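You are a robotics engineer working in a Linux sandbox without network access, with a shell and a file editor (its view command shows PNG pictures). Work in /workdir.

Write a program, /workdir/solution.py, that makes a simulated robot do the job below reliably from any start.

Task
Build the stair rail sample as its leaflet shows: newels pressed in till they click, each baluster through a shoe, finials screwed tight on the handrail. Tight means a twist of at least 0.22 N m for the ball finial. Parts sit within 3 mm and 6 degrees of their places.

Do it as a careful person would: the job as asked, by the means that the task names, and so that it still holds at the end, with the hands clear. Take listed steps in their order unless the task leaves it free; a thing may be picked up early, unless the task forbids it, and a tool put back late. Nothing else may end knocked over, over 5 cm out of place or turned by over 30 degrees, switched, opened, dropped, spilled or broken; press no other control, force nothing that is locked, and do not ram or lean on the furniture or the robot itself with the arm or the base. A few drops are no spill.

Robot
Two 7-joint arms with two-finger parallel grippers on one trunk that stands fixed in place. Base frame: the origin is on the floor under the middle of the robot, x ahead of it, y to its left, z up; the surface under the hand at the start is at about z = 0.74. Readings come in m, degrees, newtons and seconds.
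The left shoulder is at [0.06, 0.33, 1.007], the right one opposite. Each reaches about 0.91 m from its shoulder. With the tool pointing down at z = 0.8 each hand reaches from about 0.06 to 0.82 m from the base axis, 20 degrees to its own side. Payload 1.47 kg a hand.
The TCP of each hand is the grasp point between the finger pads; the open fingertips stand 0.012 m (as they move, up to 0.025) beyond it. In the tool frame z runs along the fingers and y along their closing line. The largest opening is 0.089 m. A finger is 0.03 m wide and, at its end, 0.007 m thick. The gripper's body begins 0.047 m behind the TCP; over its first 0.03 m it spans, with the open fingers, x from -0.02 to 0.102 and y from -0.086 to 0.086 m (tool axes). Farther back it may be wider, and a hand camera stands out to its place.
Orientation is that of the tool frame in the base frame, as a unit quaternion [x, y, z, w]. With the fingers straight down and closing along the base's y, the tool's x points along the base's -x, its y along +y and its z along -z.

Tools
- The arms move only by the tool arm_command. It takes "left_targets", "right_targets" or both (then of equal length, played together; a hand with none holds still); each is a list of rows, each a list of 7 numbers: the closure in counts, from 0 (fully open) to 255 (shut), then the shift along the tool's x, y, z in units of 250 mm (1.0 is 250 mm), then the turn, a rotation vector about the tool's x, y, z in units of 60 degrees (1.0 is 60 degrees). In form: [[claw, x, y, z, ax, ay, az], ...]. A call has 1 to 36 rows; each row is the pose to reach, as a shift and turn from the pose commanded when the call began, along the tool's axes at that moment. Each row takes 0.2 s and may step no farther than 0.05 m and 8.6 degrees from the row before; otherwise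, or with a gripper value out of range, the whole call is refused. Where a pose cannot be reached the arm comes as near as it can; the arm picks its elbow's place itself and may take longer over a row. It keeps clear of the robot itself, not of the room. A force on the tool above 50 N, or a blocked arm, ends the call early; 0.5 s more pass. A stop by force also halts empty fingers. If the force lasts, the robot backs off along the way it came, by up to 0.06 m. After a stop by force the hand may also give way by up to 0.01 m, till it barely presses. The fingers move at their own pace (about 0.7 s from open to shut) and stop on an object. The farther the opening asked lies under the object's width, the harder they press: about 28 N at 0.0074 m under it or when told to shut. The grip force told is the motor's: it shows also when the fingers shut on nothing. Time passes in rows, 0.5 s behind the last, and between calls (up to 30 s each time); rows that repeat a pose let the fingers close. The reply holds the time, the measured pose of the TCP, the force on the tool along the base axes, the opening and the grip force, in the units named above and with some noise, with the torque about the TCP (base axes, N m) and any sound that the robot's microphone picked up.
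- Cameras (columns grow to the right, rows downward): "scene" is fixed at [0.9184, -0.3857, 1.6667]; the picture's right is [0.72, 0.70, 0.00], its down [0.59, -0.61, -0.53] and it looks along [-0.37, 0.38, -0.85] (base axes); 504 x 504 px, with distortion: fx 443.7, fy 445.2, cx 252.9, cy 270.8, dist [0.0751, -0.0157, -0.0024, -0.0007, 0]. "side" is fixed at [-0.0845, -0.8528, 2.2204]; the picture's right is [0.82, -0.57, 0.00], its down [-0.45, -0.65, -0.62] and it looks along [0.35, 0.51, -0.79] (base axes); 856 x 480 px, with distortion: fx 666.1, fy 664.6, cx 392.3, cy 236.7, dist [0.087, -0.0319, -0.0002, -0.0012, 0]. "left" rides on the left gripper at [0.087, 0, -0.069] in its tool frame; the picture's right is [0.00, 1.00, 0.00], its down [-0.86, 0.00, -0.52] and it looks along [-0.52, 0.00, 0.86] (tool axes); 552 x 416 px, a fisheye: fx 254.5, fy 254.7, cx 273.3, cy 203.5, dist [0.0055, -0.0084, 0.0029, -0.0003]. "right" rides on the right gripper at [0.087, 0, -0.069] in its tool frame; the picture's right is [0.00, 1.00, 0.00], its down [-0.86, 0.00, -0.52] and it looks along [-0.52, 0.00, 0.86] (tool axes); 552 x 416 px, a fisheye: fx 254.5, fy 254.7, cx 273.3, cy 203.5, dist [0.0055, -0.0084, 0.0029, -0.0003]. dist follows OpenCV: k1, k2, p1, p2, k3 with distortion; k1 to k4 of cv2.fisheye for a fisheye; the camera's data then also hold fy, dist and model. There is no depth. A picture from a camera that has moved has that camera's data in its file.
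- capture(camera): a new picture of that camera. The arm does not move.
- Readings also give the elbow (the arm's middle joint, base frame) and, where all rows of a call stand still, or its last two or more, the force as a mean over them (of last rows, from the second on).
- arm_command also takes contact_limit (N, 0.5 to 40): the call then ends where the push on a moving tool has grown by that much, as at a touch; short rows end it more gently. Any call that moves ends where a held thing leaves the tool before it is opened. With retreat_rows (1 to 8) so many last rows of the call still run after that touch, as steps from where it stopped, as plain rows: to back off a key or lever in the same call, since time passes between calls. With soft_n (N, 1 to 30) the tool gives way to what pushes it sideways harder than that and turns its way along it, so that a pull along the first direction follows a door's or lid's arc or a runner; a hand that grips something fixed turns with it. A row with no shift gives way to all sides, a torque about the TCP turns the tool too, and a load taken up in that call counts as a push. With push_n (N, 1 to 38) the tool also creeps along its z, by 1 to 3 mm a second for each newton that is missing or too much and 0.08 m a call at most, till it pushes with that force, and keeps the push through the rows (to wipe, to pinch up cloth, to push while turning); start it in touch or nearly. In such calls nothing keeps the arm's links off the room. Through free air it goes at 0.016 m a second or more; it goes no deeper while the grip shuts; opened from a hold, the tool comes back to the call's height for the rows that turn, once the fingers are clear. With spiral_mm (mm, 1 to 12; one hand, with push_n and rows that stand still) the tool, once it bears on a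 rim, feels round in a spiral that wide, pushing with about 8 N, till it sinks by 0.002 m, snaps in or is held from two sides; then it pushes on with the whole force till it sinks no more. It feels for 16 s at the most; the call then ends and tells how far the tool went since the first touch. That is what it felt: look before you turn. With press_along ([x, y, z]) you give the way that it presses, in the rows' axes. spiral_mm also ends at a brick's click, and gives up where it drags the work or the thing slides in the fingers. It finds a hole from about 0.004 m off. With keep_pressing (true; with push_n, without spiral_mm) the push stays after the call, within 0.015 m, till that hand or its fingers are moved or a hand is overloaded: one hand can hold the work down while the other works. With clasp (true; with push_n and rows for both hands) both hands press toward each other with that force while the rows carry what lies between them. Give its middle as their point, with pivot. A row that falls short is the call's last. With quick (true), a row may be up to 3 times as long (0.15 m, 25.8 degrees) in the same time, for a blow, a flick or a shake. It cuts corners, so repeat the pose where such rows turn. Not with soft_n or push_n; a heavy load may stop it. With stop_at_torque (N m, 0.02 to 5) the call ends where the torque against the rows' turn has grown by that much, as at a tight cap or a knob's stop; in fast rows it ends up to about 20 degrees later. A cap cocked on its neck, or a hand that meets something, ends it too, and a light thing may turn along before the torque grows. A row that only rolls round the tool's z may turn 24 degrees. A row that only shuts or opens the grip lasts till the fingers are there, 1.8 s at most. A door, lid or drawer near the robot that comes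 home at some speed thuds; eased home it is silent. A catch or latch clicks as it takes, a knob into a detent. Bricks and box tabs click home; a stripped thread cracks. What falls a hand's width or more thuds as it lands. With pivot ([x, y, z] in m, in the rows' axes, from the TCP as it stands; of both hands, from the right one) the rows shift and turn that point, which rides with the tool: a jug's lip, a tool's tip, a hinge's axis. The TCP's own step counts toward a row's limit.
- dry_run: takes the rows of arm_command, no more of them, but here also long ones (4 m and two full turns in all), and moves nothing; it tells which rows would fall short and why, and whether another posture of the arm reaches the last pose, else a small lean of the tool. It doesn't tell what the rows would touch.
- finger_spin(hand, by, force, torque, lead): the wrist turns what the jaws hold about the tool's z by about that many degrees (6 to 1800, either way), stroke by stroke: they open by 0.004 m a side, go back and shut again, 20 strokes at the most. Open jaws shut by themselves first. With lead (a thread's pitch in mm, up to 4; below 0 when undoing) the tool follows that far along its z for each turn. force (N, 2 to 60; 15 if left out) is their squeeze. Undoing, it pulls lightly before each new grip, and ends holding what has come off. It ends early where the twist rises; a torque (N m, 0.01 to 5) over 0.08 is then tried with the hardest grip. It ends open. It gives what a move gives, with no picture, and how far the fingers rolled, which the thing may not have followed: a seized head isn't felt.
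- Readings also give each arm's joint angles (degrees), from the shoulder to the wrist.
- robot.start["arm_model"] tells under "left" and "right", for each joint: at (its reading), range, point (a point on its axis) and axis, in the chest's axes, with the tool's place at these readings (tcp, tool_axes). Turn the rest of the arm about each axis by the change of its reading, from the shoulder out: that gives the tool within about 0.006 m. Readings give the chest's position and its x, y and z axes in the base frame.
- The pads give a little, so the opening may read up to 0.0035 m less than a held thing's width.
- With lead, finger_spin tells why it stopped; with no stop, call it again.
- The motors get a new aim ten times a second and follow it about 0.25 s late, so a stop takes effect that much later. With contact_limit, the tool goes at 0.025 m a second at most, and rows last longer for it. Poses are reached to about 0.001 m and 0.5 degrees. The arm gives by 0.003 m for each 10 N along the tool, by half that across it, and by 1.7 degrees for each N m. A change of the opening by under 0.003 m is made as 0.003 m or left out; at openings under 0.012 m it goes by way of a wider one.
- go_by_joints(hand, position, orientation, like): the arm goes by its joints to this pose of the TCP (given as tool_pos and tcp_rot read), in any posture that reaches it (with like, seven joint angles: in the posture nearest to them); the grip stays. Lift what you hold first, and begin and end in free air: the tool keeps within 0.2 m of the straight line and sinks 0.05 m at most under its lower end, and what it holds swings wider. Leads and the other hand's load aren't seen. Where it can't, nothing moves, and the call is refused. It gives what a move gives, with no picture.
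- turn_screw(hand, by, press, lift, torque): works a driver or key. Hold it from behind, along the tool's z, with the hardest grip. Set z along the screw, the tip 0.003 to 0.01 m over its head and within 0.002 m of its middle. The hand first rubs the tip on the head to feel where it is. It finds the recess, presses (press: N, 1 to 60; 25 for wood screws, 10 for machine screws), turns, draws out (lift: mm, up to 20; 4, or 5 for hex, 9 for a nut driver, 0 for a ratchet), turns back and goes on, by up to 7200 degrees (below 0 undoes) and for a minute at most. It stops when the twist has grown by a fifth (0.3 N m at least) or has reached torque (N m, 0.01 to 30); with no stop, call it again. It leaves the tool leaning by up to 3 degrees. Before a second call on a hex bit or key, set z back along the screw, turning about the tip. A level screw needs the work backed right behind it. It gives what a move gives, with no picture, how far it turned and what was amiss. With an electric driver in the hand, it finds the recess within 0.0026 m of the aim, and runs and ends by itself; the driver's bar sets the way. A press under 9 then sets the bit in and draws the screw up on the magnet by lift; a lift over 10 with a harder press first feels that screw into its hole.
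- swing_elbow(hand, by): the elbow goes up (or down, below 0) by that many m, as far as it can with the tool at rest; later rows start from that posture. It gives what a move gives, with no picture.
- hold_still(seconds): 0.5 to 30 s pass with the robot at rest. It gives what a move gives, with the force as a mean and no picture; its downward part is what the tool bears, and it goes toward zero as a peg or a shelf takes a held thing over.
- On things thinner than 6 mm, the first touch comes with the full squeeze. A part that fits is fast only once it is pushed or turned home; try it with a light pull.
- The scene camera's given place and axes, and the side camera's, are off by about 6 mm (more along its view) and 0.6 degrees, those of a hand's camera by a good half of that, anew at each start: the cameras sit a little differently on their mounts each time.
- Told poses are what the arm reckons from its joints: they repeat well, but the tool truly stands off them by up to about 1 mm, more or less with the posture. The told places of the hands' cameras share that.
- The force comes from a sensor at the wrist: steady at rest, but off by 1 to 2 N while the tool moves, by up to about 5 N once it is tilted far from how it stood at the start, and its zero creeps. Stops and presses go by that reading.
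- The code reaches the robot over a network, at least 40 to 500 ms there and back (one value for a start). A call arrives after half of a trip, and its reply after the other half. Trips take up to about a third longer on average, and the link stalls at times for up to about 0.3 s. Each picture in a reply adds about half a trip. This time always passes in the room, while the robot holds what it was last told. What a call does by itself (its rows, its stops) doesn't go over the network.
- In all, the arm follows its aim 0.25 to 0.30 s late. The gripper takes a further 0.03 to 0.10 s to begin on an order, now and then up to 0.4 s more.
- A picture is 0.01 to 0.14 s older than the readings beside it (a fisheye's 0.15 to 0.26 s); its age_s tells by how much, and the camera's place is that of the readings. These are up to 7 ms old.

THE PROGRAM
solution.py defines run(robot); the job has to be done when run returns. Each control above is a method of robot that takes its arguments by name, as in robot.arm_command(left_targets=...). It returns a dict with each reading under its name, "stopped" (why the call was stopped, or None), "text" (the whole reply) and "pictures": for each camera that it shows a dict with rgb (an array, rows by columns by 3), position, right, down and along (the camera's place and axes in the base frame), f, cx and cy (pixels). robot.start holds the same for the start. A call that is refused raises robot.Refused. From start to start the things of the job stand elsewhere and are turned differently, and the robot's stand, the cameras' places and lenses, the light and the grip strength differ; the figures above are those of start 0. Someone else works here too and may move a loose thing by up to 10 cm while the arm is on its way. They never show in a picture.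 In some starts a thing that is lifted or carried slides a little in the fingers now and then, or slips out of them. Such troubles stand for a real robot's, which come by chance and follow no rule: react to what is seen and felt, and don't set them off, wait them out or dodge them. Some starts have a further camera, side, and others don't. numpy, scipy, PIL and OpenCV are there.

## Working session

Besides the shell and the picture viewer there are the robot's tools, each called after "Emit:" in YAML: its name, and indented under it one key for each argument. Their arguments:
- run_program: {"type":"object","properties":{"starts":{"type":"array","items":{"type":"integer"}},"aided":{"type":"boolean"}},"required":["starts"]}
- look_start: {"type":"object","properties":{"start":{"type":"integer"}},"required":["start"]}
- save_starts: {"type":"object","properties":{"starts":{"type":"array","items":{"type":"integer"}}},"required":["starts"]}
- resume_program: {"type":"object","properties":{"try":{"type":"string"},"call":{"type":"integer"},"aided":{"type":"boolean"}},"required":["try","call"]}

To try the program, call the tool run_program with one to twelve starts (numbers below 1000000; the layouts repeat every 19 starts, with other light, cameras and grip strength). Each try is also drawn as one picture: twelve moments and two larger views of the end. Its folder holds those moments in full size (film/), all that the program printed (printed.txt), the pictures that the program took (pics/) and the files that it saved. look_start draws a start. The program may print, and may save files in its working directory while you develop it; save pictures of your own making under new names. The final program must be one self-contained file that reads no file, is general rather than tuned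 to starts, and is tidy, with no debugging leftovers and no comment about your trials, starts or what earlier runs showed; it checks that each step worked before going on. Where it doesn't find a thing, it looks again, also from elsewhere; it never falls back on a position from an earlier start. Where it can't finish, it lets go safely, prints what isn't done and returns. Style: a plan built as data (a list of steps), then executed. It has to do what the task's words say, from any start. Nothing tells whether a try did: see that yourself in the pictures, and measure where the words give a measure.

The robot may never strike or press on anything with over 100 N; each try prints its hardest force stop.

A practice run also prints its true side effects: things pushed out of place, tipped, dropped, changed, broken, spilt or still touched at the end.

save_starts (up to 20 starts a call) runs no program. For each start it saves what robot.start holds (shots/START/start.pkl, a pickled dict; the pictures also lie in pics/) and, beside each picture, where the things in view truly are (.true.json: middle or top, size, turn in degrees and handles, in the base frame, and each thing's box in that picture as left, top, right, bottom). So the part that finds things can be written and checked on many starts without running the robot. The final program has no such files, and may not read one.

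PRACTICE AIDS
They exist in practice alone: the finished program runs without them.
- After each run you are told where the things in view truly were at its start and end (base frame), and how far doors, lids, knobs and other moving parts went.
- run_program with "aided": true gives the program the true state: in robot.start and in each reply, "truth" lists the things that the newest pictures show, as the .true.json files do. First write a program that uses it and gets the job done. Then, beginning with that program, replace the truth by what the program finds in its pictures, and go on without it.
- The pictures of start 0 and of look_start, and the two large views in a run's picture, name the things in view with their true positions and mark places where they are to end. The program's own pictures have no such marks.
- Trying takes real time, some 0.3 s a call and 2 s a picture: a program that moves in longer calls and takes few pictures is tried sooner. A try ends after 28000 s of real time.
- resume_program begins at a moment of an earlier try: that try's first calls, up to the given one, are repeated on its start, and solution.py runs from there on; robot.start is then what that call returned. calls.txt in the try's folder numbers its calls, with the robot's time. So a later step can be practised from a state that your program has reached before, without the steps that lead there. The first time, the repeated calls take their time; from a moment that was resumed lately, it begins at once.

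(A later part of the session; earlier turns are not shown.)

```bash
cd /workdir; cat src/35_find.py src/40_chain.py; cat dev/log_hook.py dev/cache_hook.py build.py dev/ed.py
```

```text
# ---------------------------------------------------------------- finding things

class Rest:
    """One way in which a thing may lie on the table, and the heights (mm) at which it is told best.

    Only in a steady way is a thing ever put down.
    """

    def __init__(self, shape, heights, tipped=0.0, steady=True):
        pose = turn("y", tipped) @ shift(*-shape.middle)
        self.pose = shift(z=TABLE - carry(pose, shape.corners)[:, 2].min()) @ pose
        self.shape, self.heights, self.steady = shape, heights, steady
        self.turns = shape.turns if tipped % 180 == 0 else 1
        self.reach = np.linalg.norm(carry(self.pose, shape.corners)[:, :2], axis=1).max()

    def at(self, x, y, yaw):
        return shift(x, y) @ turn("z", yaw) @ self.pose

    def stencil(self, height, step):
        """A picture of its section, above 0 within and below 0 in a band around it."""
        half = int(self.reach / step) + 6
        spots = table_grid(step / 3, TABLE + (height - 1) * MM, np.array([[-half - 1 / 3, half + 0.5]] * 2) * step)
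        section = self.shape.contains(carry(inverse(self.pose), spots.reshape(-1, 3))).reshape(spots.shape[:2])
        section = section.astype(np.uint8)
        for label in self.shape.labels:
            corners = (carry(self.pose, label) - spots[0, 0])[:, 1::-1] * 3 / step
            cv2.fillConvexPoly(section, corners.round().astype(np.int32), 0)
        band = cv2.dilate(section, cv2.getStructuringElement(cv2.MORPH_ELLIPSE, (19, 19))) - section
        both = section / max(section.sum(), 1) - band / max(band.sum(), 1)
        return 9 * cv2.resize(both.astype(np.float32), (2 * half + 1,) * 2, interpolation=cv2.INTER_AREA)


# For each shape: the ways in which it is laid out, then the ways in which it may come down after a fall.
RESTS = {
    BASE: ([Rest(BASE, [32])], []),
    HANDRAIL: ([Rest(HANDRAIL, [32])], []),
    SHOE_RAIL: ([Rest(SHOE_RAIL, [16])], []),
    STAND: ([Rest(STAND, [26])], []),
    RACK: ([Rest(RACK, [32])], []),
    LEAFLET: ([Rest(LEAFLET_PICTURE, [42])], []),
    SHOE: ([Rest(SHOE, [8, 16])], [Rest(SHOE, [16], 180), Rest(SHOE, [16], 90, steady=False),
                                   Rest(SHOE, [16], 114)]),
    FINIAL: ([Rest(FINIAL, [16], 88)], [Rest(FINIAL, [8, 32])]),
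    WHITE_NEWEL: ([Rest(WHITE_NEWEL, [42], 90), Rest(WHITE_NEWEL, [180], steady=False)], []),
    OAK_NEWEL: ([Rest(OAK_NEWEL, [26], 90), Rest(OAK_NEWEL, [42, 100, 180], steady=False)], []),
    TWISTED: ([], [Rest(TWISTED, [8], 89.5)]),
    KNUCKLE: ([], [Rest(KNUCKLE, [8], 86.5)]),
    **{skirt: ([Rest(skirt, [26])], [Rest(skirt, [26], 180), Rest(skirt, [32], 100)])
       for skirt in (WHITE_SKIRT, OAK_SKIRT)},
}


def clearest(views, point, count):
    """The views that show a point best."""
    def merit(view):
        shown = view.shows(view.project(point)[None, None])[0, 0]
        return (0.2 + shown) * (unit(point - view.eye) @ view.pose[:3, 2]) / np.linalg.norm(point - view.eye)
    return sorted(views, key=merit, reverse=True)[:count]


class Search:
    """Looks for things in a set of views: stencils on level slices of the room suggest, edges decide."""
    STEP = 0.002

    def __init__(self, views, area=AREA):
        self.views, self.area, self.slices = views, area, {}

    def slice(self, height):
        if height not in self.slices:
            grid = table_grid(self.STEP, TABLE + height * MM, self.area)
            total, weights = 0, 0.02
            for view in self.views:
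                pixels = view.project(grid)
                weight = np.clip(-unit(grid - view.eye)[..., 2:] - 0.4, 0, 1) ** 2
                weight *= view.shows(pixels)[..., None]
                total, weights = total + stuff_of(view.read(view.tones, pixels)) * weight, weights + weight
            self.slices[height] = (total / weights).astype(np.float32)
        return self.slices[height]

    def suggestions(self, rest, count, known):
        """Poses away from the known things at which the thing's sections match the slices best."""
        coarse = 2 if rest.reach > 0.13 else 1
        step = self.STEP * coarse
        maps = [np.ascontiguousarray(cv2.blur(self.slice(height), (2 * coarse - 1,) * 2)[::coarse, ::coarse,
                                                                                         rest.shape.material])
                for height in rest.heights]
        stencils = [rest.stencil(height, step) for height in rest.heights]
        period, size = 360 / rest.turns, stencils[0].shape
        yaws = np.linspace(0, period, int(np.ceil(period / min(15, np.degrees(2 * step / rest.reach)))), False)
        best, best_yaw = np.full(maps[0].shape, -1.0), np.zeros(maps[0].shape)
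        for yaw in yaws:
            spin = cv2.getRotationMatrix2D((size[0] // 2, size[0] // 2), yaw, 1)
            score = sum(cv2.filter2D(image, -1, cv2.warpAffine(stencil, spin, size), borderType=cv2.BORDER_REPLICATE)
                        for image, stencil in zip(maps, stencils)) / len(maps)
            best_yaw[score > best], best = yaw, np.maximum(best, score)
        heart = (np.argwhere(stencils[0] > 0).mean(0) - size[0] // 2) * step
        reversed_ = shift(*2 * heart) @ turn("z", 180)
        best[best < cv2.dilate(best, np.ones((7, 7)))] = -1
        for other in known:
            corners = (carry(other.pose, other.shape.corners)[:, :2] - self.area[:, 0]) / step
            cv2.fillConvexPoly(best, cv2.convexHull(corners[:, ::-1].round().astype(np.int32)), -1.0)
        for _ in range(count):
            u, v = np.unravel_index(best.argmax(), best.shape)
            if best[u, v] < 0.08:
                return
            x, y = self.area[:, 0] + np.array([u, v]) * step
            yield rest.at(x, y, best_yaw[u, v])
            if rest.turns == 1:
                yield shift(x, y) @ turn("z", best_yaw[u, v]) @ reversed_ @ rest.pose
            cv2.circle(best, (int(v), int(u)), int(max(0.02, rest.reach / 3) / step), -1.0, -1)

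    def candidates(self, shape, known, fallen=False, count=6):
        """(support, pose) of places where the thing may be, clear of the known things, the best first."""
        found = []
        for rest in RESTS[shape][0] + (RESTS[shape][1] if fallen else []):
            free = [pose for pose in self.suggestions(rest, 5 * count, known) if not overlaps(shape, pose, known)]
            for pose in free[:count * (2 if rest.turns == 1 else 1)]:
                views = clearest(self.views, carry(pose, shape.middle), 6)
                doubt = 8 if shape is LEAFLET else 5
                pose = fit(shape, pose, views, on_table(doubt, np.degrees(doubt * MM / rest.reach)), known)
                if shape is FINIAL and rest.turns == 1:
                    pose = fit(shape, swung_round(pose, views, known), views, on_table(2, 10), known)
                share, edges = support(shape, pose, views, known)
                found.append((share * min(1, edges / 40), pose))
        return sorted(found, key=lambda item: -item[0])


def swung_round(pose, views, known):
    """A lying finial turned about its ball to where the views show its collar."""
    ball = carry(pose, BALL)
    return max((nudged(pose, np.radians([0, 0, 0, 0, 0, yaw]), ball) for yaw in range(0, 360, 20)),
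               key=lambda tried: support(FINIAL, tried, views, known)[0])


# What lies on the table, the most telling first: (name, shape, how many).
KIT = [("base", BASE, 1), ("leaflet", LEAFLET, 1), ("handrail", HANDRAIL, 1), ("shoe rail", SHOE_RAIL, 1),
       ("newel stand", STAND, 1), ("oak newel", OAK_NEWEL, 1), ("rack", RACK, 1),
       ("white newel", WHITE_NEWEL, 1), ("oak skirt", OAK_SKIRT, 1), ("white skirt", WHITE_SKIRT, 1),
       ("finial", FINIAL, 2), ("shoe", SHOE, 4), ("twisted baluster", TWISTED, 2), ("knuckle baluster", KNUCKLE, 2)]
KIT_SIZE = sum(count for _, _, count in KIT)
CONVINCING = 0.38


def balusters_in(rack, views, known):
    """The balusters, not yet known, that stand in the rack's four holes."""
    found = []
    for x in (-90, -30, 30, 90):
        start, options = rack.pose @ shift(x * MM, 0, 6 * MM), []
        if any(distance(start, part.pose) < 0.01 for part in known):
            continue
        near = clearest(views, carry(start, TWISTED.middle), 8)
        for name, shape in (("twisted baluster", TWISTED), ("knuckle baluster", KNUCKLE)):
            pose = fit(shape, start, near, on_table(1.5, 0.5), known)
            options.append((support(shape, pose, near, known)[0], Part(name, shape, pose)))
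        share, part = max(options, key=lambda option: option[0])
        if share > 0.3:
            found.append(part)
    return found


def find_kit(views, known, fallen=False):
    """Adds to the known things whatever the views show of the rest."""
    search = Search(views)
    for name, shape, count in KIT:
        missing = count - sum(part.shape is shape for part in known)
        for share, pose in search.candidates(shape, known, fallen, missing + 6) if missing else []:
            if missing and share > CONVINCING and not overlaps(shape, pose, known):
                known.append(Part(name, shape, pose))
                missing -= 1
        for rack in [part for part in known if part.shape is shape is RACK]:
            known.extend(balusters_in(rack, views, known))


def overlaps(shape, pose, others, depth=0.01):
    if not others:
        return False
    return gaps(*placed(pose, shape.boxes), joined(placed(o.pose, o.shape.boxes) for o in others)).min() < -depth


# ---------------------------------------------------------------- kinematics

class Chain:
    """One arm's joints. All methods work on many postures (rows of radians) at once."""
    EASY = np.radians([[-165, 165], [-100, 105], [-150, 150], [36, 147], [-150, 150], [-82, 150], [-163, 163]])
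    GIRTH = 0.046

    def __init__(self, model, chest):
        self.at, self.limits = np.radians(model["at"]), np.radians(model["range"])
        self.points, self.axes = np.array(model["point"]) + chest, unit(model["axis"])
        self.tool = frame(squared(model["tool_axes"]).T, np.array(model["tcp"]) + chest)
        self.skews = np.array([np.cross(np.eye(3), axis) for axis in self.axes])
        self.shoulder = self.points[0]

    def forward(self, joints):
        """The tool's poses, and a point on and the direction of each joint's axis."""
        angles = np.atleast_2d(joints) - self.at
        turned_by, moved_by = np.tile(np.eye(3), (len(angles), 1, 1)), np.zeros((len(angles), 3))
        points, axes = [], []
        for point, axis, skew, angle in zip(self.points, self.axes, self.skews, angles.T[..., None, None]):
            points.append(turned_by @ point + moved_by)
            axes.append(turned_by @ axis)
            turned_by = turned_by @ (np.eye(3) + np.sin(angle) * skew + (1 - np.cos(angle)) * (skew @ skew))
            moved_by = points[-1] - turned_by @ point
        poses = np.tile(np.eye(4), (len(angles), 1, 1))
        poses[:, :3, :3], poses[:, :3, 3] = turned_by, moved_by
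        return poses @ self.tool, np.stack(points, 1), np.stack(axes, 1)

    def solve(self, poses, seeds, steps=12, upright=0.0, limits=None):
        """Postures near the seeds for the poses, and which arrive. upright draws the elbow up on the way."""
        joints, limits = np.array(np.atleast_2d(seeds), float), self.limits if limits is None else limits
        for step in range(steps + 1):
            tools, points, axes = self.forward(joints)
            twist = Rotation.from_matrix(poses[..., :3, :3] @ tools[:, :3, :3].transpose(0, 2, 1)).as_rotvec()
            error = np.c_[poses[..., :3, 3] - tools[:, :3, 3], 0.25 * twist]
            size = np.linalg.norm(error, axis=1, keepdims=True)
            if step == steps or (size.max() < 1e-4 and not upright):
                return joints, size[:, 0] < 0.001
            rates = np.concatenate([np.cross(axes, tools[:, None, :3, 3] - points), 0.25 * axes], 2)
            inverted = rates @ np.linalg.inv(rates.transpose(0, 2, 1) @ rates + 1e-4 * np.eye(6))
            wish = -joints * [0, 0, 1, 0, 0.05, 0, 0] * (upright if step < steps - 5 else 0)
            error = error * np.minimum(1, 0.12 / (size + 1e-9)) - np.einsum("nj,nji->ni", wish, rates)
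            joints = np.clip(joints + wish + np.einsum("nji,ni->nj", inverted, error), limits[:, 0], limits[:, 1])

    def postures(self, poses):
        """The easiest posture for each pose and its strain (infinite where there is none)."""
        wrists = poses[:, :3, 3] - 0.247 * poses[:, :3, 2] - self.shoulder
        seeds = np.tile([[0, 0.1, 0, 1.6, twist, bend, 0] for twist, bend in ((0, 1.2), (0, -0.8), (1.4, 1), (-1.4, 1))],
                        (len(poses), 1, 1))
        seeds[..., 0] = np.arctan2(wrists[:, 1:2], wrists[:, :1]) * self.axes[0, 2]
        seeds, targets = seeds.reshape(-1, 7), np.repeat(poses, 4, 0)
        roll = self.forward(seeds)[0][:, :3, :3].transpose(0, 2, 1) @ targets[:, :3, :3]
        seeds[:, 6] = -np.arctan2(roll[:, 1, 0] - roll[:, 0, 1], roll[:, 0, 0] + roll[:, 1, 1])
        joints, arrived = self.solve(targets, seeds, 24, 0.5, np.r_[self.EASY[:6], [[-9, 9]]])
        joints[:, 6] = (joints[:, 6] + np.pi) % (2 * np.pi) - np.pi
        strain = np.where(arrived, self.strain(joints), np.inf).reshape(-1, 4)
        return joints.reshape(-1, 4, 7)[np.arange(len(poses)), strain.argmin(1)], strain.min(1)

    def strain(self, joints):
        slack = np.minimum(joints - self.EASY[:, 0], self.EASY[:, 1] - joints)
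        strain = np.abs(joints) @ [0, 0, 0.5, 0, 0.2, 0, 0.05] + 0.5 * np.exp(-slack / 0.15).sum(1)
        return np.where(slack.min(1) < -1e-6, np.inf, strain)

    def follow(self, start, poses):
        """The postures that the arm takes along a line of poses, or None where it would fall short."""
        joints, path = start, []
        for pose in poses:
            joints, arrived = self.solve(pose, joints, limits=self.limits * 0.985)
            if not arrived[0] or not np.radians(33) < joints[0, 3] < np.radians(152):
                return None
            path.append(joints[0])

    def spine(self, joints):
        """Points from the shoulder to the flange, six to a stretch; from the twelfth on, the links lie within GIRTH."""
        tools, points, axes = self.forward(joints)
        wrist, aside = points[:, 5], axes[:, 5] * np.sign(self.shoulder[1])
        fore = axes[:, 4] * np.sign(np.sum(axes[:, 4] * (wrist - points[:, 3]), 1, keepdims=True))
        corners = np.stack([points[:, 1], points[:, 3],
                            *(wrist - back * fore + out * aside for back, out in (
                                (0.31, 0), (0.15, 0), (0.06, 0.042), (0, 0.044), (0, -0.018))),
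                            *(tools[:, :3, 3] - back * tools[:, :3, 2] for back in (0.245, 0.19)), wrist], 1)
        return np.linspace(corners[:, :-1], corners[:, 1:], 6, False, axis=2).reshape(len(tools), -1, 3)


def line(start, end, step=0.02, swing=5.0):
< truncated lines 267-343 >
....03748, 0.56535], [0.03487, -0.0375, 0.99869, 0.45327], [-0.99939, 0.0, 0.0349, 0.75657]]), ('shoe', [[0.30668, -0.95181, 0.0, 0.48031], [0.95181, 0.30668, 0.0, -0.30727], [0.0, 0.0, 1.0, 0.74]]), ('shoe', [[0.64462, -0.76451, 0.0, 0.70327], [0.76451, 0.64462, 0.0, -0.3134], [0.0, 0.0, 1.0, 0.74]]), ('shoe', [[0.78129, -0.62417, 0.0, 0.73728], [0.62417, 0.78129, 0.0, -0.19773], [0.0, 0.0, 1.0, 0.74]]), ('shoe', [[0.33598, -0.94187, 0.0, 0.57685], [0.94187, 0.33598, 0.0, -0.44013], [0.0, 0.0, 1.0, 0.74]])]), '[0.971, 0.191, 1.781][0.3839, 0.0764, 1.0528]': (14, [([[0.999997, -0.001741, -0.001989, 0.004216], [0.001735, 0.999995, -0.002747, 0.002133], [0.001994, 0.002743, 0.999994, -0.000762]], [1.0484999418258667, 1.014299988746643, 0.9366000294685364]), ([[0.999955, -0.009402, -0.000853, 0.000972], [0.009405, 0.999949, 0.003727, 0.00027], [0.000818, -0.003734, 0.999993, -0.003669]], [1.051900029182434, 1.014799952507019, 0.9337000250816345])], [('base', [[0.02974, -0.99956, 0.0, 0.46215], [0.99956, 0.02974, 0.0, -0.02659], [0.0, 0.0, 1.0, 0.74]]), ('leaflet', [[-0.01522, 0.99988, 0.0, 0.68022], [-0.99988, -0.01522, 0.0, -0.01952], [0.0, 0.0, 1.0, 0.74]]), ('handrail', [[0.05342, -0.99857, 0.0, 0.30754], [0.99857, 0.05342, 0.0, 0.03606], [0.0, 0.0, 1.0, 0.74]]), ('shoe rail', [[0.01044, -0.99995, 0.0, 0.59567], [0.99995, 0.01044, 0.0, -0.03217], [0.0, 0.0, 1.0, 0.74]]), ('newel stand', [[1.0, 0.00026, 0.0, 0.52453], [-0.00026, 1.0, 0.0, 0.26621], [0.0, 0.0, 1.0, 0.74]]), ('oak newel', [[0.0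, 0.99895, 0.04589, 0.36947], [-0.0, 0.04589, -0.99895, 0.39709], [-1.0, 0.0, 0.0, 0.761]]), ('rack', [[0.97137, -0.23756, 0.0, 0.48426], [0.23756, 0.97137, 0.0, -0.34175], [0.0, 0.0, 1.0, 0.74]]), ('knuckle baluster', [[0.97115, -0.23847, 0.0, 0.39647], [0.23847, 0.97115, 0.0, -0.36328], [0.0, 0.0, 1.0, 0.746]]), ('twisted baluster', [[0.9716, -0.23661, 0.0, 0.45494], [0.23661, 0.9716, 0.0, -0.34894], [0.0, 0.0, 1.0, 0.746]]), ('knuckle baluster', [[0.97101, -0.23905, 0.0, 0.51327], [0.23905, 0.97101, 0.0, -0.33497], [0.0, 0.0, 1.0, 0.746]]), ('twisted baluster', [[0.97065, -0.2405, 0.0, 0.57162], [0.2405, 0.97065, 0.0, -0.32064], [0.0, 0.0, 1.0, 0.746]]), ('white newel', [[-0.0, 0.9795, -0.20145, 0.7014], [-0.0, -0.20145, -0.9795, 0.45271], [-1.0, 0.0, 0.0, 0.761]]), ('oak skirt', [[0.95085, -0.30964, 0.0, 0.57207], [0.30964, 0.95085, 0.0, 0.40266], [0.0, 0.0, 1.0, 0.74]]), ('white skirt', [[0.1385, -0.99036, 0.0, 0.2914], [0.99036, 0.1385, 0.0, 0.3449], [0.0, 0.0, 1.0, 0.74]]), ('finial', [[-0.03191, -0.40495, -0.91378, 0.49391], [0.01413, -0.91434, 0.4047, 0.4001], [-0.99939, 0.0, 0.0349, 0.75657]]), ('finial', [[-0.02168, 0.78358, -0.62091, 0.40128], [-0.02735, -0.62129, -0.7831, 0.48081], [-0.99939, 0.0, 0.0349, 0.75657]]), ('shoe', [[0.98954, -0.14429, 0.0, 0.69097], [0.14429, 0.98954, 0.0, -0.32717], [0.0, 0.0, 1.0, 0.74]]), ('shoe', [[0.88791, -0.46002, 0.0, 0.7695], [0.46002, 0.88791, 0.0, -0.42986], [0.0, 0.0, 1.0, 0.74]]), ('shoe', [[0.99495, 0.10041, 0.0, 0.57376], [-0.10041, 0.99495, 0.0, -0.51215], [0.0, 0.0, 1.0, 0.74]]), ('shoe', [[0.96265, -0.27073, 0.0, 0.30354], [0.27073, 0.96265, 0.0, -0.36915], [0.0, 0.0, 1.0, 0.74]])]), '[0.864, -0.596, 1.558][0.4599, 0.0536, 1.0222]': (15, [([[0.999955, -0.00776, -0.005375, -0.002747], [0.007758, 0.99997, -0.000369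, 0.001341], [0.005377, 0.000328, 0.999985, -0.000149]], [1.0814000368118286, 1.0163999795913696, 0.9018999934196472]), ([[0.999977, 0.003835, -0.005682, -0.000445], [-0.00385, 0.999989, -0.002687, 0.000353], [0.005672, 0.002709, 0.99998, -0.008851]], [1.0658999681472778, 1.0164999961853027, 0.9176999926567078])], [('base', [[-0.05184, 0.99866, 0.0, 0.47284], [-0.99866, -0.05184, 0.0, -0.00329], [0.0, 0.0, 1.0, 0.74]]), ('leaflet', [[-0.00098, 1.0, 0.0, 0.67868], [-1.0, -0.00098, 0.0, -0.0159], [0.0, 0.0, 1.0, 0.74]]), ('handrail', [[0.04028, -0.99919, 0.0, 0.32055], [0.99919, 0.04028, 0.0, -0.02348], [0.0, 0.0, 1.0, 0.74]]), ('shoe rail', [[-0.02506, -0.99969, 0.0, 0.60388], [0.99969, -0.02506, 0.0, -0.05196], [0.0, 0.0, 1.0, 0.74]]), ('newel stand', [[1.0, 0.00068, 0.0, 0.52395], [-0.00068, 1.0, 0.0, 0.26446], [0.0, 0.0, 1.0, 0.74]]), ('oak newel', [[0.33837, -0.94101, 0.0, 0.52606], [0.94101, 0.33837, 0.0, 0.33882], [0.0, 0.0, 1.0, 0.74]]), ('rack', [[-0.99811, -0.06139, 0.0, 0.45576], [0.06139, -0.99811, 0.0, -0.29523], [0.0, 0.0, 1.0, 0.74]]), ('twisted baluster', [[-0.99754, -0.07013, 0.0, 0.54618], [0.07013, -0.99754, 0.0, -0.30042], [0.0, 0.0, 1.0, 0.746]]), ('knuckle baluster', [[-0.99778, -0.06657, 0.0, 0.48639], [0.06657, -0.99778, 0.0, -0.29676], [0.0, 0.0, 1.0, 0.746]]), ('twisted baluster', [[-0.99827, -0.05882, 0.0, 0.4263], [0.05882, -0.99827, 0.0, -0.29273], [0.0, 0.0, 1.0, 0.746]]), ('knuckle baluster', [[-0.9982, -0.06004, 0.0, 0.36604], [0.06004, -0.9982, 0.0, -0.28947], [0.0, 0.0, 1.0, 0.746]]), ('white newel', [[0.0, -0.14654, 0.98921, 0.22711], [0.0, 0.98921, 0.14654, 0.43266], [-1.0, 0.0, 0.0, 0.761]]), ('oak skirt', [[0.57579, -0.8176, 0.0, 0.72684], [0.8176, 0.57579, 0.0, 0.41141], [0.0, 0.0, 1.0, 0.74]]), ('white skirt', [[0.58655, -0.80992, 0.0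, 0.73461], [0.80992, 0.58655, 0.0, 0.29534], [0.0, 0.0, 1.0, 0.74]]), ('finial', [[0.02706, 0.63157, 0.77484, 0.5749], [-0.02204, 0.77532, -0.63119, 0.19236], [-0.99939, 0.0, 0.0349, 0.75657]]), ('finial', [[-0.00177, 0.99871, -0.0507, 0.36924], [-0.03485, -0.05073, -0.9981, 0.36563], [-0.99939, 0.0, 0.0349, 0.75657]]), ('shoe', [[0.9983, 0.05826, 0.0, 0.73184], [-0.05826, 0.9983, 0.0, -0.34789], [0.0, 0.0, 1.0, 0.74]]), ('shoe', [[0.95989, -0.28038, 0.0, 0.39805], [0.28038, 0.95989, 0.0, -0.40569], [0.0, 0.0, 1.0, 0.74]]), ('shoe', [[0.98709, -0.16017, 0.0, 0.52117], [0.16017, 0.98709, 0.0, -0.38618], [0.0, 0.0, 1.0, 0.74]]), ('shoe', [[0.99328, 0.11574, 0.0, 0.295], [-0.11574, 0.99328, 0.0, -0.39555], [0.0, 0.0, 1.0, 0.74]])]), '[0.341, 0.786, 1.638][0.39, 0.0362, 1.0665]': (16, [([[0.999952, -0.002893, -0.009381, 0.002042], [0.002884, 0.999995, -0.000963, -0.001179], [0.009384, 0.000936, 0.999956, -0.005722]], [1.0013999938964844, 1.006600022315979, 0.9922999739646912]), ([[0.999979, -0.002528, -0.006002, -0.00067], [0.002538, 0.999995, 0.001633, 0.001367], [0.005997, -0.001648, 0.999981, -0.002151]], [1.042799949645996, 1.0025999546051025, 0.9545000195503235])], [('base', [[0.03074, 0.99953, 0.0, 0.53777], [-0.99953, 0.03074, 0.0, -0.03356], [0.0, 0.0, 1.0, 0.74]]), ('leaflet', [[-0.15959, 0.98718, 0.0, 0.76071], [-0.98718, -0.15959, 0.0, -0.06009], [0.0, 0.0, 1.0, 0.74]]), ('handrail', [[-0.01197, -0.99993, 0.0, 0.39996], [0.99993, -0.01197, 0.0, -0.03636], [0.0, 0.0, 1.0, 0.74]]), ('shoe rail', [[-0.07488, -0.99719, 0.0, 0.66317], [0.99719, -0.07488, 0.0, -0.03077], [0.0, 0.0, 1.0, 0.74]]), ('newel stand', [[1.0, 0.00052, 0.0, 0.575], [-0.00052, 1.0, 0.0, 0.26594], [0.0, 0.0, 1.0, 0.74]]), ('oak newel', [[0.0, 0.44686, 0.89461, 0.53932], [-0.0, 0.89461, -0.44686,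 0.53886], [-1.0, 0.0, 0.0, 0.761]]), ('rack', [[-0.9952, -0.09787, 0.0, 0.57212], [0.09787, -0.9952, 0.0, -0.3277], [0.0, 0.0, 1.0, 0.74]]), ('twisted baluster', [[-0.99554, -0.09431, 0.0, 0.66156], [0.09431, -0.99554, 0.0, -0.33666], [0.0, 0.0, 1.0, 0.746]]), ('knuckle baluster', [[-0.99488, -0.10105, 0.0, 0.60198], [0.10105, -0.99488, 0.0, -0.33066], [0.0, 0.0, 1.0, 0.746]]), ('twisted baluster', [[-0.99443, -0.10538, 0.0, 0.54239], [0.10538, -0.99443, 0.0, -0.32461], [0.0, 0.0, 1.0, 0.746]]), ('knuckle baluster', [[-0.99518, -0.09802, 0.0, 0.48263], [0.09802, -0.99518, 0.0, -0.31879], [0.0, 0.0, 1.0, 0.746]]), ('white newel', [[0.0, -0.82134, 0.57044, 0.38275], [0.0, 0.57044, 0.82134, 0.22679], [-1.0, 0.0, 0.0, 0.761]]), ('oak skirt', [[0.27235, -0.9622, 0.0, 0.43496], [0.9622, 0.27235, 0.0, 0.40687], [0.0, 0.0, 1.0, 0.74]]), ('white skirt', [[0.93948, -0.34262, 0.0, 0.79386], [0.34262, 0.93948, 0.0, 0.23394], [0.0, 0.0, 1.0, 0.74]]), ('finial', [[-0.01149, -0.94421, -0.32913, 0.35196], [0.03295, -0.32933, 0.94364, 0.21236], [-0.99939, 0.0, 0.0349, 0.75657]]), ('finial', [[-0.03377, -0.25257, -0.96699, 0.35028], [0.00881, -0.96758, 0.25241, 0.08937], [-0.99939, 0.0, 0.0349, 0.75657]]), ('shoe', [[0.99371, 0.11201, 0.0, 0.69634], [-0.11201, 0.99371, 0.0, -0.47986], [0.0, 0.0, 1.0, 0.74]]), ('shoe', [[0.97688, -0.21377, 0.0, 0.39008], [0.21377, 0.97688, 0.0, -0.28308], [0.0, 0.0, 1.0, 0.74]]), ('shoe', [[0.30783, -0.95144, 0.0, 0.77234], [0.95144, 0.30783, 0.0, -0.42882], [0.0, 0.0, 1.0, 0.74]]), ('shoe', [[0.48643, -0.87372, 0.0, 0.62337], [0.87372, 0.48643, 0.0, -0.41362], [0.0, 0.0, 1.0, 0.74]])]), '[0.024, 0.86, 1.489][0.3877, 0.0559, 1.0735]': (17, [([[0.999999, -0.000121, -0.001417, 0.000439], [0.000125, 0.999996, 0.002731, -0.003614], [0.001417, -0.002731, 0.999995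, 0.000307]], [1.07669997215271, 0.9991999864578247, 0.9236999750137329]), ([[1.0, -0.000673, 0.000305, -0.001815], [0.000672, 0.999997, 0.002349, 0.000892], [-0.000306, -0.002349, 0.999997, 0.001538]], [1.0082000494003296, 1.0082000494003296, 0.9839000105857849])], [('base', [[-0.04885, 0.99881, 0.0, 0.48446], [-0.99881, -0.04885, 0.0, 0.03817], [0.0, 0.0, 1.0, 0.74]]), ('leaflet', [[-0.04374, 0.99904, 0.0, 0.69182], [-0.99904, -0.04374, 0.0, 0.04491], [0.0, 0.0, 1.0, 0.74]]), ('handrail', [[-0.00682, -0.99998, 0.0, 0.34787], [0.99998, -0.00682, 0.0, -0.05034], [0.0, 0.0, 1.0, 0.74]]), ('shoe rail', [[0.05128, -0.99868, 0.0, 0.60732], [0.99868, 0.05128, 0.0, 0.04401], [0.0, 0.0, 1.0, 0.74]]), ('newel stand', [[1.0, 0.00208, 0.0, 0.52518], [-0.00208, 1.0, 0.0, 0.31483], [0.0, 0.0, 1.0, 0.74]]), ('oak newel', [[-0.0, 0.98971, -0.14307, 0.73484], [-0.0, -0.14307, -0.98971, 0.51535], [-1.0, 0.0, 0.0, 0.761]]), ('rack', [[0.99832, -0.05797, 0.0, 0.57873], [0.05797, 0.99832, 0.0, -0.29089], [0.0, 0.0, 1.0, 0.74]]), ('knuckle baluster', [[0.99845, -0.05574, 0.0, 0.48905], [0.05574, 0.99845, 0.0, -0.29585], [0.0, 0.0, 1.0, 0.746]]), ('twisted baluster', [[0.99847, -0.05529, 0.0, 0.54883], [0.05529, 0.99847, 0.0, -0.29231], [0.0, 0.0, 1.0, 0.746]]), ('knuckle baluster', [[0.99834, -0.05759, 0.0, 0.60859], [0.05759, 0.99834, 0.0, -0.28886], [0.0, 0.0, 1.0, 0.746]]), ('twisted baluster', [[0.99797, -0.06375, 0.0, 0.66847], [0.06375, 0.99797, 0.0, -0.28566], [0.0, 0.0, 1.0, 0.746]]), ('white newel', [[0.0, -0.99917, 0.04084, 0.62642], [0.0, 0.04084, 0.99917, 0.3877], [-1.0, 0.0, 0.0, 0.761]]), ('oak skirt', [[0.30591, -0.95206, 0.0, 0.52723], [0.95206, 0.30591, 0.0, 0.51233], [0.0, 0.0, 1.0, 0.74]]), ('white skirt', [[0.97967, -0.20062, 0.0, 0.42631], [0.20062, 0.97967, 0.0, 0.4732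], [0.0, 0.0, 1.0, 0.74]]), ('finial', [[0.03159, -0.42516, 0.90457, 0.34414], [0.01484, 0.90512, 0.4249, 0.34905], [-0.99939, 0.0, 0.0349, 0.75657]]), ('finial', [[-0.03445, 0.15945, -0.9866, 0.37709], [-0.00556, -0.98721, -0.15935, 0.27135], [-0.99939, 0.0, 0.0349, 0.75657]]), ('shoe', [[0.73698, -0.67591, 0.0, 0.42795], [0.67591, 0.73698, 0.0, -0.45788], [0.0, 0.0, 1.0, 0.74]]), ('shoe', [[0.66573, -0.74619, 0.0, 0.29767], [0.74619, 0.66573, 0.0, -0.30441], [0.0, 0.0, 1.0, 0.74]]), ('shoe', [[0.77619, -0.6305, 0.0, 0.57588], [0.6305, 0.77619, 0.0, -0.40843], [0.0, 0.0, 1.0, 0.74]]), ('shoe', [[0.71203, -0.70215, 0.0, 0.63264], [0.70215, 0.71203, 0.0, -0.17374], [0.0, 0.0, 1.0, 0.74]])]), '[1.008, -0.079, 1.735][0.3721, 0.1217, 1.076]': (18, [([[0.999991, -0.003118, 0.002712, -6.3e-05], [0.003128, 0.999988, -0.00379, -0.001866], [-0.0027, 0.003798, 0.999989, 0.007551]], [1.1097999811172485, 1.0289000272750854, 0.861299991607666]), ([[0.999983, 0.005593, -0.001595, 0.001096], [-0.005592, 0.999984, 0.000335, -0.000833], [0.001597, -0.000327, 0.999999, -0.00051]], [1.0571999549865723, 1.0214999914169312, 0.9215999841690063])], [('base', [[0.00174, 1.0, 0.0, 0.48159], [-1.0, 0.00174, 0.0, 0.07009], [0.0, 0.0, 1.0, 0.74]]), ('leaflet', [[0.05403, 0.99854, 0.0, 0.69204], [-0.99854, 0.05403, 0.0, 0.04272], [0.0, 0.0, 1.0, 0.74]]), ('handrail', [[-0.11318, -0.99357, 0.0, 0.32434], [0.99357, -0.11318, 0.0, 0.05574], [0.0, 0.0, 1.0, 0.74]]), ('shoe rail', [[0.18225, -0.98325, 0.0, 0.61348], [0.98325, 0.18225, 0.0, 0.03844], [0.0, 0.0, 1.0, 0.74]]), ('newel stand', [[1.0, 0.00089, 0.0, 0.52504], [-0.00089, 1.0, 0.0, 0.36437], [0.0, 0.0, 1.0, 0.74]]), ('oak newel', [[-0.0, -0.95532, -0.29557, 0.3563], [0.0, -0.29557, 0.95532, 0.33578], [-1.0, 0.0, 0.0, 0.761]]), ('rack', [[-0.97865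, -0.20551, 0.0, 0.50739], [0.20551, -0.97865, 0.0, -0.22487], [0.0, 0.0, 1.0, 0.74]]), ('twisted baluster', [[-0.97844, -0.20652, 0.0, 0.5954], [0.20652, -0.97844, 0.0, -0.24364], [0.0, 0.0, 1.0, 0.746]]), ('knuckle baluster', [[-0.97764, -0.21027, 0.0, 0.53685], [0.21027, -0.97764, 0.0, -0.2311], [0.0, 0.0, 1.0, 0.746]]), ('twisted baluster', [[-0.98037, -0.19715, 0.0, 0.47784], [0.19715, -0.98037, 0.0, -0.21833], [0.0, 0.0, 1.0, 0.746]]), ('knuckle baluster', [[-0.97949, -0.20148, 0.0, 0.41924], [0.20148, -0.97949, 0.0, -0.20633], [0.0, 0.0, 1.0, 0.746]]), ('white newel', [[0.41832, -0.9083, 0.0, 0.42368], [0.9083, 0.41832, 0.0, 0.44634], [0.0, 0.0, 1.0, 0.74]]), ('oak skirt', [[0.99911, 0.04213, 0.0, 0.52757], [-0.04213, 0.99911, 0.0, 0.5402], [0.0, 0.0, 1.0, 0.74]]), ('white skirt', [[0.26252, -0.96493, 0.0, 0.67075], [0.96493, 0.26252, 0.0, 0.3899], [0.0, 0.0, 1.0, 0.74]]), ('finial', [[0.02036, -0.81218, 0.58305, 0.49163], [0.02834, 0.58341, 0.81169, 0.4277], [-0.99939, 0.0, 0.0349, 0.75657]]), ('finial', [[0.03402, -0.22337, 0.97414, 0.40979], [0.0078, 0.97473, 0.22324, 0.5618], [-0.99939, 0.0, 0.0349, 0.75657]]), ('shoe', [[0.99926, 0.03847, 0.0, 0.63151], [-0.03847, 0.99926, 0.0, -0.37441], [0.0, 0.0, 1.0, 0.74]]), ('shoe', [[0.54453, -0.83874, 0.0, 0.42077], [0.83874, 0.54453, 0.0, -0.36599], [0.0, 0.0, 1.0, 0.74]]), ('shoe', [[0.3206, -0.94721, 0.0, 0.51119], [0.94721, 0.3206, 0.0, -0.35523], [0.0, 0.0, 1.0, 0.74]]), ('shoe', [[0.8728, -0.48808, 0.0, 0.3305], [0.48808, 0.8728, 0.0, -0.28097], [0.0, 0.0, 1.0, 0.74]])])}
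def _cached(self,_):
    st=self.hands[0].robot.start
    key=str(np.round(st['pictures']['scene']['position'],3).tolist())+str(st['left_tool_pos'])
    if key not in CACHE: return _real_survey(self,_)
    s,cal,parts=CACHE[key]
    sh={n:x for n,x,_ in KIT}
    full=lambda m:frame(squared(np.array(m)[:,:3]),np.array(m)[:,3])
    for h,(m,c) in zip(self.hands,cal): h.mount,h.colour=full(m),np.array(c)
    self.parts+=[Part(n,sh[n],full(p)) for n,p in parts]
    self.mark_ground()
_real_survey=Workshop.survey; Workshop.survey=_cached
import glob,sys
# build.py [devfile] : concatenates src/*.py (+ a dev hook file) into solution.py
src=''.join(open(f).read() for f in sorted(glob.glob('/workdir/src/*.py'))).rstrip()+'\n'
def text(): return src
if __name__=='__main__':
    extra=''.join('\n\n'+open(f).read() for f in sys.argv[1:])
    open('/workdir/solution.py','w').write(src+extra)
    print(len(src.splitlines()),'lines')
def edit(p,*pairs):
    p='/workdir/'+p
    s=open(p).read()
    for a,b in pairs:
        assert s.count(a)==1,(s.count(a),a)
        s=s.replace(a,b)
    open(p,'w').write(s)
```

```bash
cd /workdir; tail -12 src/40_chain.py; cat dev/log_hook.py; cat dev/lg.sh; cat dev/t_route.py; cat dev/t_syn.py
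```

```text
                            *(wrist - back * fore + out * aside for back, out in (
                                (0.31, 0), (0.15, 0), (0.06, 0.042), (0, 0.044), (0, -0.018))),
                            *(tools[:, :3, 3] - back * tools[:, :3, 2] for back in (0.245, 0.19)), wrist], 1)
        return np.linspace(corners[:, :-1], corners[:, 1:], 6, False, axis=2).reshape(len(tools), -1, 3)


def line(start, end, step=0.02, swing=5.0):
    """Poses on the straight way from start (left out) to end."""
    count = max(1, int(np.ceil(max(distance(start, end) / step, angle_between(start, end) / swing))))
    twist = np.r_[end[:3, 3] - start[:3, 3], Rotation.from_matrix(end[:3, :3] @ start[:3, :3].T).as_rotvec()]
    return [nudged(start, twist * k / count, start[:3, 3]) for k in range(1, count + 1)]

# dev only: logs every call, fit and picture
import pickle,time,traceback,re
_LOG=open('log.txt','w');_S={'n':0,'t':0,'truth':None,'shop':None}
np.set_printoptions(suppress=True,linewidth=200,precision=2)
def log(*a): print(f"[{_S['n']} {_S['t']:.0f}s]",*a,file=_LOG,flush=True)
class _Robot:
    def __init__(s,r): s._r=r; s.start=r.start; s.Refused=r.Refused; s.pics=0
    def __getattr__(s,name):
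        f=getattr(s._r,name)
        def call(**kw):
            try: r=f(**kw)
            except s.Refused as e: log('REFUSED',name,e); raise
            _S['n']+=1; _S['t']=r.get('time_s',_S['t'])
            if name=='capture':
                s.pics+=1; _S['pic']=r['pictures'][kw['camera']]; _S['truth']=r.get('truth'); return r
            if name=='hold_still' and kw['seconds']<=0.5: return r
            h=kw.get('hand') or ('left' if 'left_targets' in kw else 'right')
            opt={k:v for k,v in kw.items() if k not in('hand','left_targets','right_targets','position','orientation','like','press_along')}
            extra=[l for l in r['text'].splitlines() if not re.match(r'(time_s|left_|right_|chest|truth)',l)]
            if name=='dry_run': log(name,r['text']); return r
            rows=kw.get(h+'_targets')
            info=f"{len(rows)}r c{rows[-1][0]:.0f} d{np.array(rows[-1][1:4])*250} a{np.linalg.norm(rows[-1][4:])*60:.1f}" if rows else ''
            if name=='go_by_joints': info=f"dJ{np.abs(np.array(r[h+'_joint angles'])-kw['like']).max():.0f} J{np.round(r[h+'_joint angles']).astype(int)}"
            log(name[:3],h[0],info,opt or '','p',np.array(r[h+'_tool_pos'])*1000,'F',r[h+'_force'],*(['M',r[h+'_wrist_torque']] if np.abs(r[h+'_wrist_torque']).max()>0.15 or name=='finger_spin' else []),'w',r[h+'_grip_width'],'STOP '+str(r['stopped']) if r['stopped'] else '',*extra)
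            return r
        return call
_look=Hand.look
def _look2(self):
    v=_look(self);shop=_S['shop'];v.n=_S['n']
    pic={k:x for k,x in _S['pic'].items()}
    pic['rgb']=cv2.imencode('.png',np.asarray(pic['rgb'],np.uint8))[1]
    pickle.dump(dict(pic=pic,hand=self.name,tool=self.tool,opening=self.opening,mount=self.mount,colour=self.colour,truth=_S['truth'],joints=[h.joints for h in shop.hands],
        parts=[(p.name,p.pose,p.seat,p is self.held) for p in shop.parts]),open(f"v{_S['n']:04d}.pkl",'wb'))
    log('look',self.name[0]);return v
Hand.look=_look2
def _planned(name):
    f=getattr(Workshop,name)
    def g(s,place):
        t=time.process_time();m=f(s,place);L=lambda T:int(round(np.degrees(lean_of(T))*np.sign(T[2,0]+1e-9)))
        log('####',name,place.name,place.x,*([m.part.name,m.arm.name,'lean',L(m.take.tool),L(m.leave.tool),f'w {m.take.width*1000:.0f}/{m.take.opening*1000:.0f} cost {m.cost:.1f} from',m.part.pose[:3,3]*1000,'to',m.leave.pose[:3,3]*1000] if m else ['NONE']),f'{time.process_time()-t:.0f}s');return m
    setattr(Workshop,name,g)
_planned('direct_move');_planned('detour')
def _truth(part,pose):
    T=[t for t in _S['truth'] or [] if part.name.split()[-1] in t['name'].split()[-1:]]
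    if not T: return ''
    m=carry(pose,part.shape.middle);t=min(T,key=lambda t:np.linalg.norm(m-t['centre']))
    yaw=np.degrees(np.arctan2(pose[1,0],pose[0,0]))
    return f"vs truth {(m-t['centre'])*1000} yaw {(yaw-t['yaw']+45)%90-45:.1f} tilt {np.degrees(np.arccos(np.clip(pose[2,2],-1,1))):.1f}/{t['tilt']}"
_refit=Workshop.refit
def _refit2(self,part,views,free,*a,**k):
    before=part.pose;pose,share,edges=_refit(self,part,views,free,*a,**k)
    log('   fit',part.name,'moved',(carry(pose,part.shape.middle)-carry(before,part.shape.middle))*1000,f'{angle_between(pose,before):.1f}deg share {share:.2f}/{edges:.0f}',_truth(part,pose))
    return pose,share,edges
Workshop.refit=_refit2
def _trace(cls,name):
    f=getattr(cls,name)
    def g(self,*a,**k):
        log('==',name,*[getattr(x,'name',x) for x in a if isinstance(x,(str,Part,Hand,Trouble,Place))]);t=time.process_time()
        try: return f(self,*a,**k)
        except Trouble as e: log('TROUBLE in',name,e); raise
    setattr(cls,name,g)
for _n in TRACE if 'TRACE' in globals() else ('build_in','take','put_down','lower','press','screw','search_for','inspect','clear_hands'):
    if hasattr(Workshop,_n): _trace(Workshop,_n)
_init=Workshop.__init__
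def _init2(self,robot): _init(self,robot); _S['shop']=self
Workshop.__init__=_init2
_run=run
def run(robot):
    try: _run(_Robot(robot))
    except Exception as e: log(traceback.format_exc()); print('EXC',repr(e))
    log('end cpu',time.process_time())
#!/bin/bash
# lg.sh run start from to : compact log between call numbers
awk -v a=$3 -v b=$4 '{n=substr($1,2)+0; if ($1 ~ /^\[[0-9]/ && n>=a && n<=b) print}' /workdir/runs/$1_start$2/log.txt | grep -v '\] look' | sed -E 's/ (left|right) joints allow a turn about the tool.s z of: \[[^]]*\]//; s/stopped in row ([0-9]+) \((left|right) hand\): the force on the tool changed by as much as was asked.*/touch@\1/; s/  +/ /g; s/\[ /[/g' | cut -c1-${5:-220}
# offline: a fake robot that only does kinematics, to test planning and routes
import sys;sys.path.insert(0,'/workdir/dev')
from t_close import *
class Fake:
    class Refused(Exception): pass
    def __init__(s,n):
        s.start=pickle.load(open(f'/workdir/shots/{n}/start.pkl','rb'));s.arms={h:Arm(h,s.start) for h in HANDS};s.t=0;s.legs=0;s.w={h:0.0889 for h in HANDS};s.shop=None
    def reply(s):
        r={'stopped':None,'text':''}
        for h,a in s.arms.items():
            T=a.chain.forward(a.joints)[0][0]
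            r.update({h+'_tool_pos':T[:3,3],h+'_tcp_rot':Rotation.from_matrix(T[:3,:3]).as_quat(),h+'_joint angles':np.degrees(a.joints),h+'_grip_width':s.w[h],h+'_force':[0,0,0],h+'_wrist_torque':[0,0,0]})
        return r
    def hold_still(s,seconds): s.t+=seconds+.8; return s.reply()
    def go_by_joints(s,hand,position,orientation,like):
        a=s.arms[hand];q,ok=a.chain.solve(frame(Rotation.from_quat(orientation).as_matrix(),position),np.radians(like));assert ok[0]
        P=a.chain.forward(np.linspace(a.joints,q[0],30))[0][:,:3,3];d=unit(P[-1]-P[0]);off=np.linalg.norm(np.cross(P-P[0],d),axis=1).max();sink=min(P[0,2],P[-1,2])-P[:,2].min()
        if off>0.19 or sink>0.045: print('   wide leg',round(off,2),round(sink,3))
        s.t+=1.2+np.degrees(np.abs(q[0]-a.joints).max())/60;s.legs+=1;a.joints=q[0];return s.reply()
    def arm_command(s,**k):
        h='left' if 'left_targets' in k else 'right';a=s.arms[h];rows=np.array(k[h+'_targets']);T=a.chain.forward(a.joints)[0][0]
        q=a.chain.follow(a.joints,[T@frame(Rotation.from_rotvec(r[4:]*60,degrees=True).as_matrix(),r[1:4]*.25) for r in rows])
        if q is None: print('   falls short')
        else: a.joints=q[-1]
        s.t+=len(rows)*.2+.8;s.w[h]=0.0889*(1-rows[-1,0]/255)
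        if rows[-1,0]==255: s.w[h]=CUR[0].width-.001
        return {**s.reply(),'text':'snap'}
def fake_shop(n,parts=None):
    r=Fake(n);shop=Workshop(r);r.shop=shop;shop.parts=parts or found(n);shop.mark_ground();return r,shop
Hand.look=lambda s:s.wait() or 1
Workshop.refit=lambda s,part,*a,**k:(part.pose,0.7,100)
Fake.finger_spin=lambda s,**k:{**s.reply(),'stopped':'the twist at the wrist rose to the torque asked for'}
def lean(T): return int(round(np.degrees(np.arccos(np.clip(-T[2,2],-1,1)))*np.sign(T[2,0]+1e-9)))
OUT=[];CUR=[]
_take=Workshop.take
def take(s,hand,part,visit): CUR[:]=[visit];return _take(s,hand,part,visit)
Workshop.take=take
def desc(m,tag,t): OUT.append(f"{m.part.name[:1]}{m.part.name.split()[-1][:2]}{tag}:{m.arm.name[0]}{lean(m.take.tool)},{lean(m.leave.tool)}{'D' if abs(m.take.width-.045)<1e-4 else ''}({m.cost:.1f}{'' if time.time()-t<10 else ' %ds'%(time.time()-t)})")
_det=Workshop.detour
def det(s,place):
    t=time.time();m=_det(s,place)
    desc(m,'*',t) if m else OUT.append('NO-'+place.name+' %ds'%(time.time()-t));return m
Workshop.detour=det
_dir=Workshop.direct_move
def dire(s,place):
    t=time.time();m=_dir(s,place)
    if m and sys._getframe(2).f_code.co_name=='build_in' and (m.cost>2 or time.time()-t>10): desc(m,'',t)
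    return m
Workshop.direct_move=dire
def play(r,shop,label):
    t=time.time();OUT.clear()
    for step in PLAN[1:]:
        try: getattr(shop,step.action)(step.place)
        except Trouble as e:
            OUT.append(f'FAIL[{step}: {e}]')
            for h in shop.hands: h.held=None
            if step.action=='build_in':
              for p in shop.loose_for(step.place,shop.parts)[:1]: p.place=step.place;p.pose=shop.seat_of(p.place);p.seat=inverse(shop.base.pose)@p.pose
    print(label,'sim',round(r.t),'cpu',round(time.time()-t),*OUT,flush=True)
if __name__=='__main__':
  for n in map(int,sys.argv[1:]): play(*fake_shop(n),n)
# offline: planner on synthetic layouts (mirrored, with loose parts moved by up to 10 cm)
import sys;sys.path.insert(0,'/workdir/dev')
from t_route import *
def synth(seed):
    rng=np.random.default_rng(seed);n=seed%19;parts=found(n)
    if rng.random()<0.5:
        M=np.diag([1,-1,1,1.])
        for p in parts:
            L=np.diag([-1,1,1,1.]) if p.name in('base','leaflet','rack') or 'baluster' in p.name else M
            p.pose=M@p.pose@L
    hull=cv2.convexHull(np.concatenate([carry(p.pose,p.shape.corners)[:,:2] for p in parts if p.name!='leaflet']).astype(np.float32))
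    loose=[p for p in parts if p.shape in HANDLING and 'baluster' not in p.name and not ('newel' in p.name and p.pose[2,2]>0.9)]
    for k in rng.permutation(len(loose))[:6]:
        p=loose[k];room=joined(placed(o.pose,o.shape.boxes) for o in parts if o is not p)
        for _ in range(30):
            a=rng.uniform(0,7);d=rng.uniform(0.04,0.1)
            pose=nudged(p.pose,np.array([d*np.cos(a),d*np.sin(a),0,0,0,rng.uniform(-.5,.5)]),p.middle)
            if gaps(*placed(pose,p.shape.boxes),room).min()>0.012 and cv2.pointPolygonTest(hull,carry(pose,p.shape.middle)[:2],True)>0: p.pose=pose;break
    return n,parts
if __name__=='__main__':
    for seed in map(int,sys.argv[1:]):
        try: play(*fake_shop(*synth(seed)),seed)
        except Exception as e:
            import traceback;print(seed,'EXC',traceback.format_exc(),flush=True)
```

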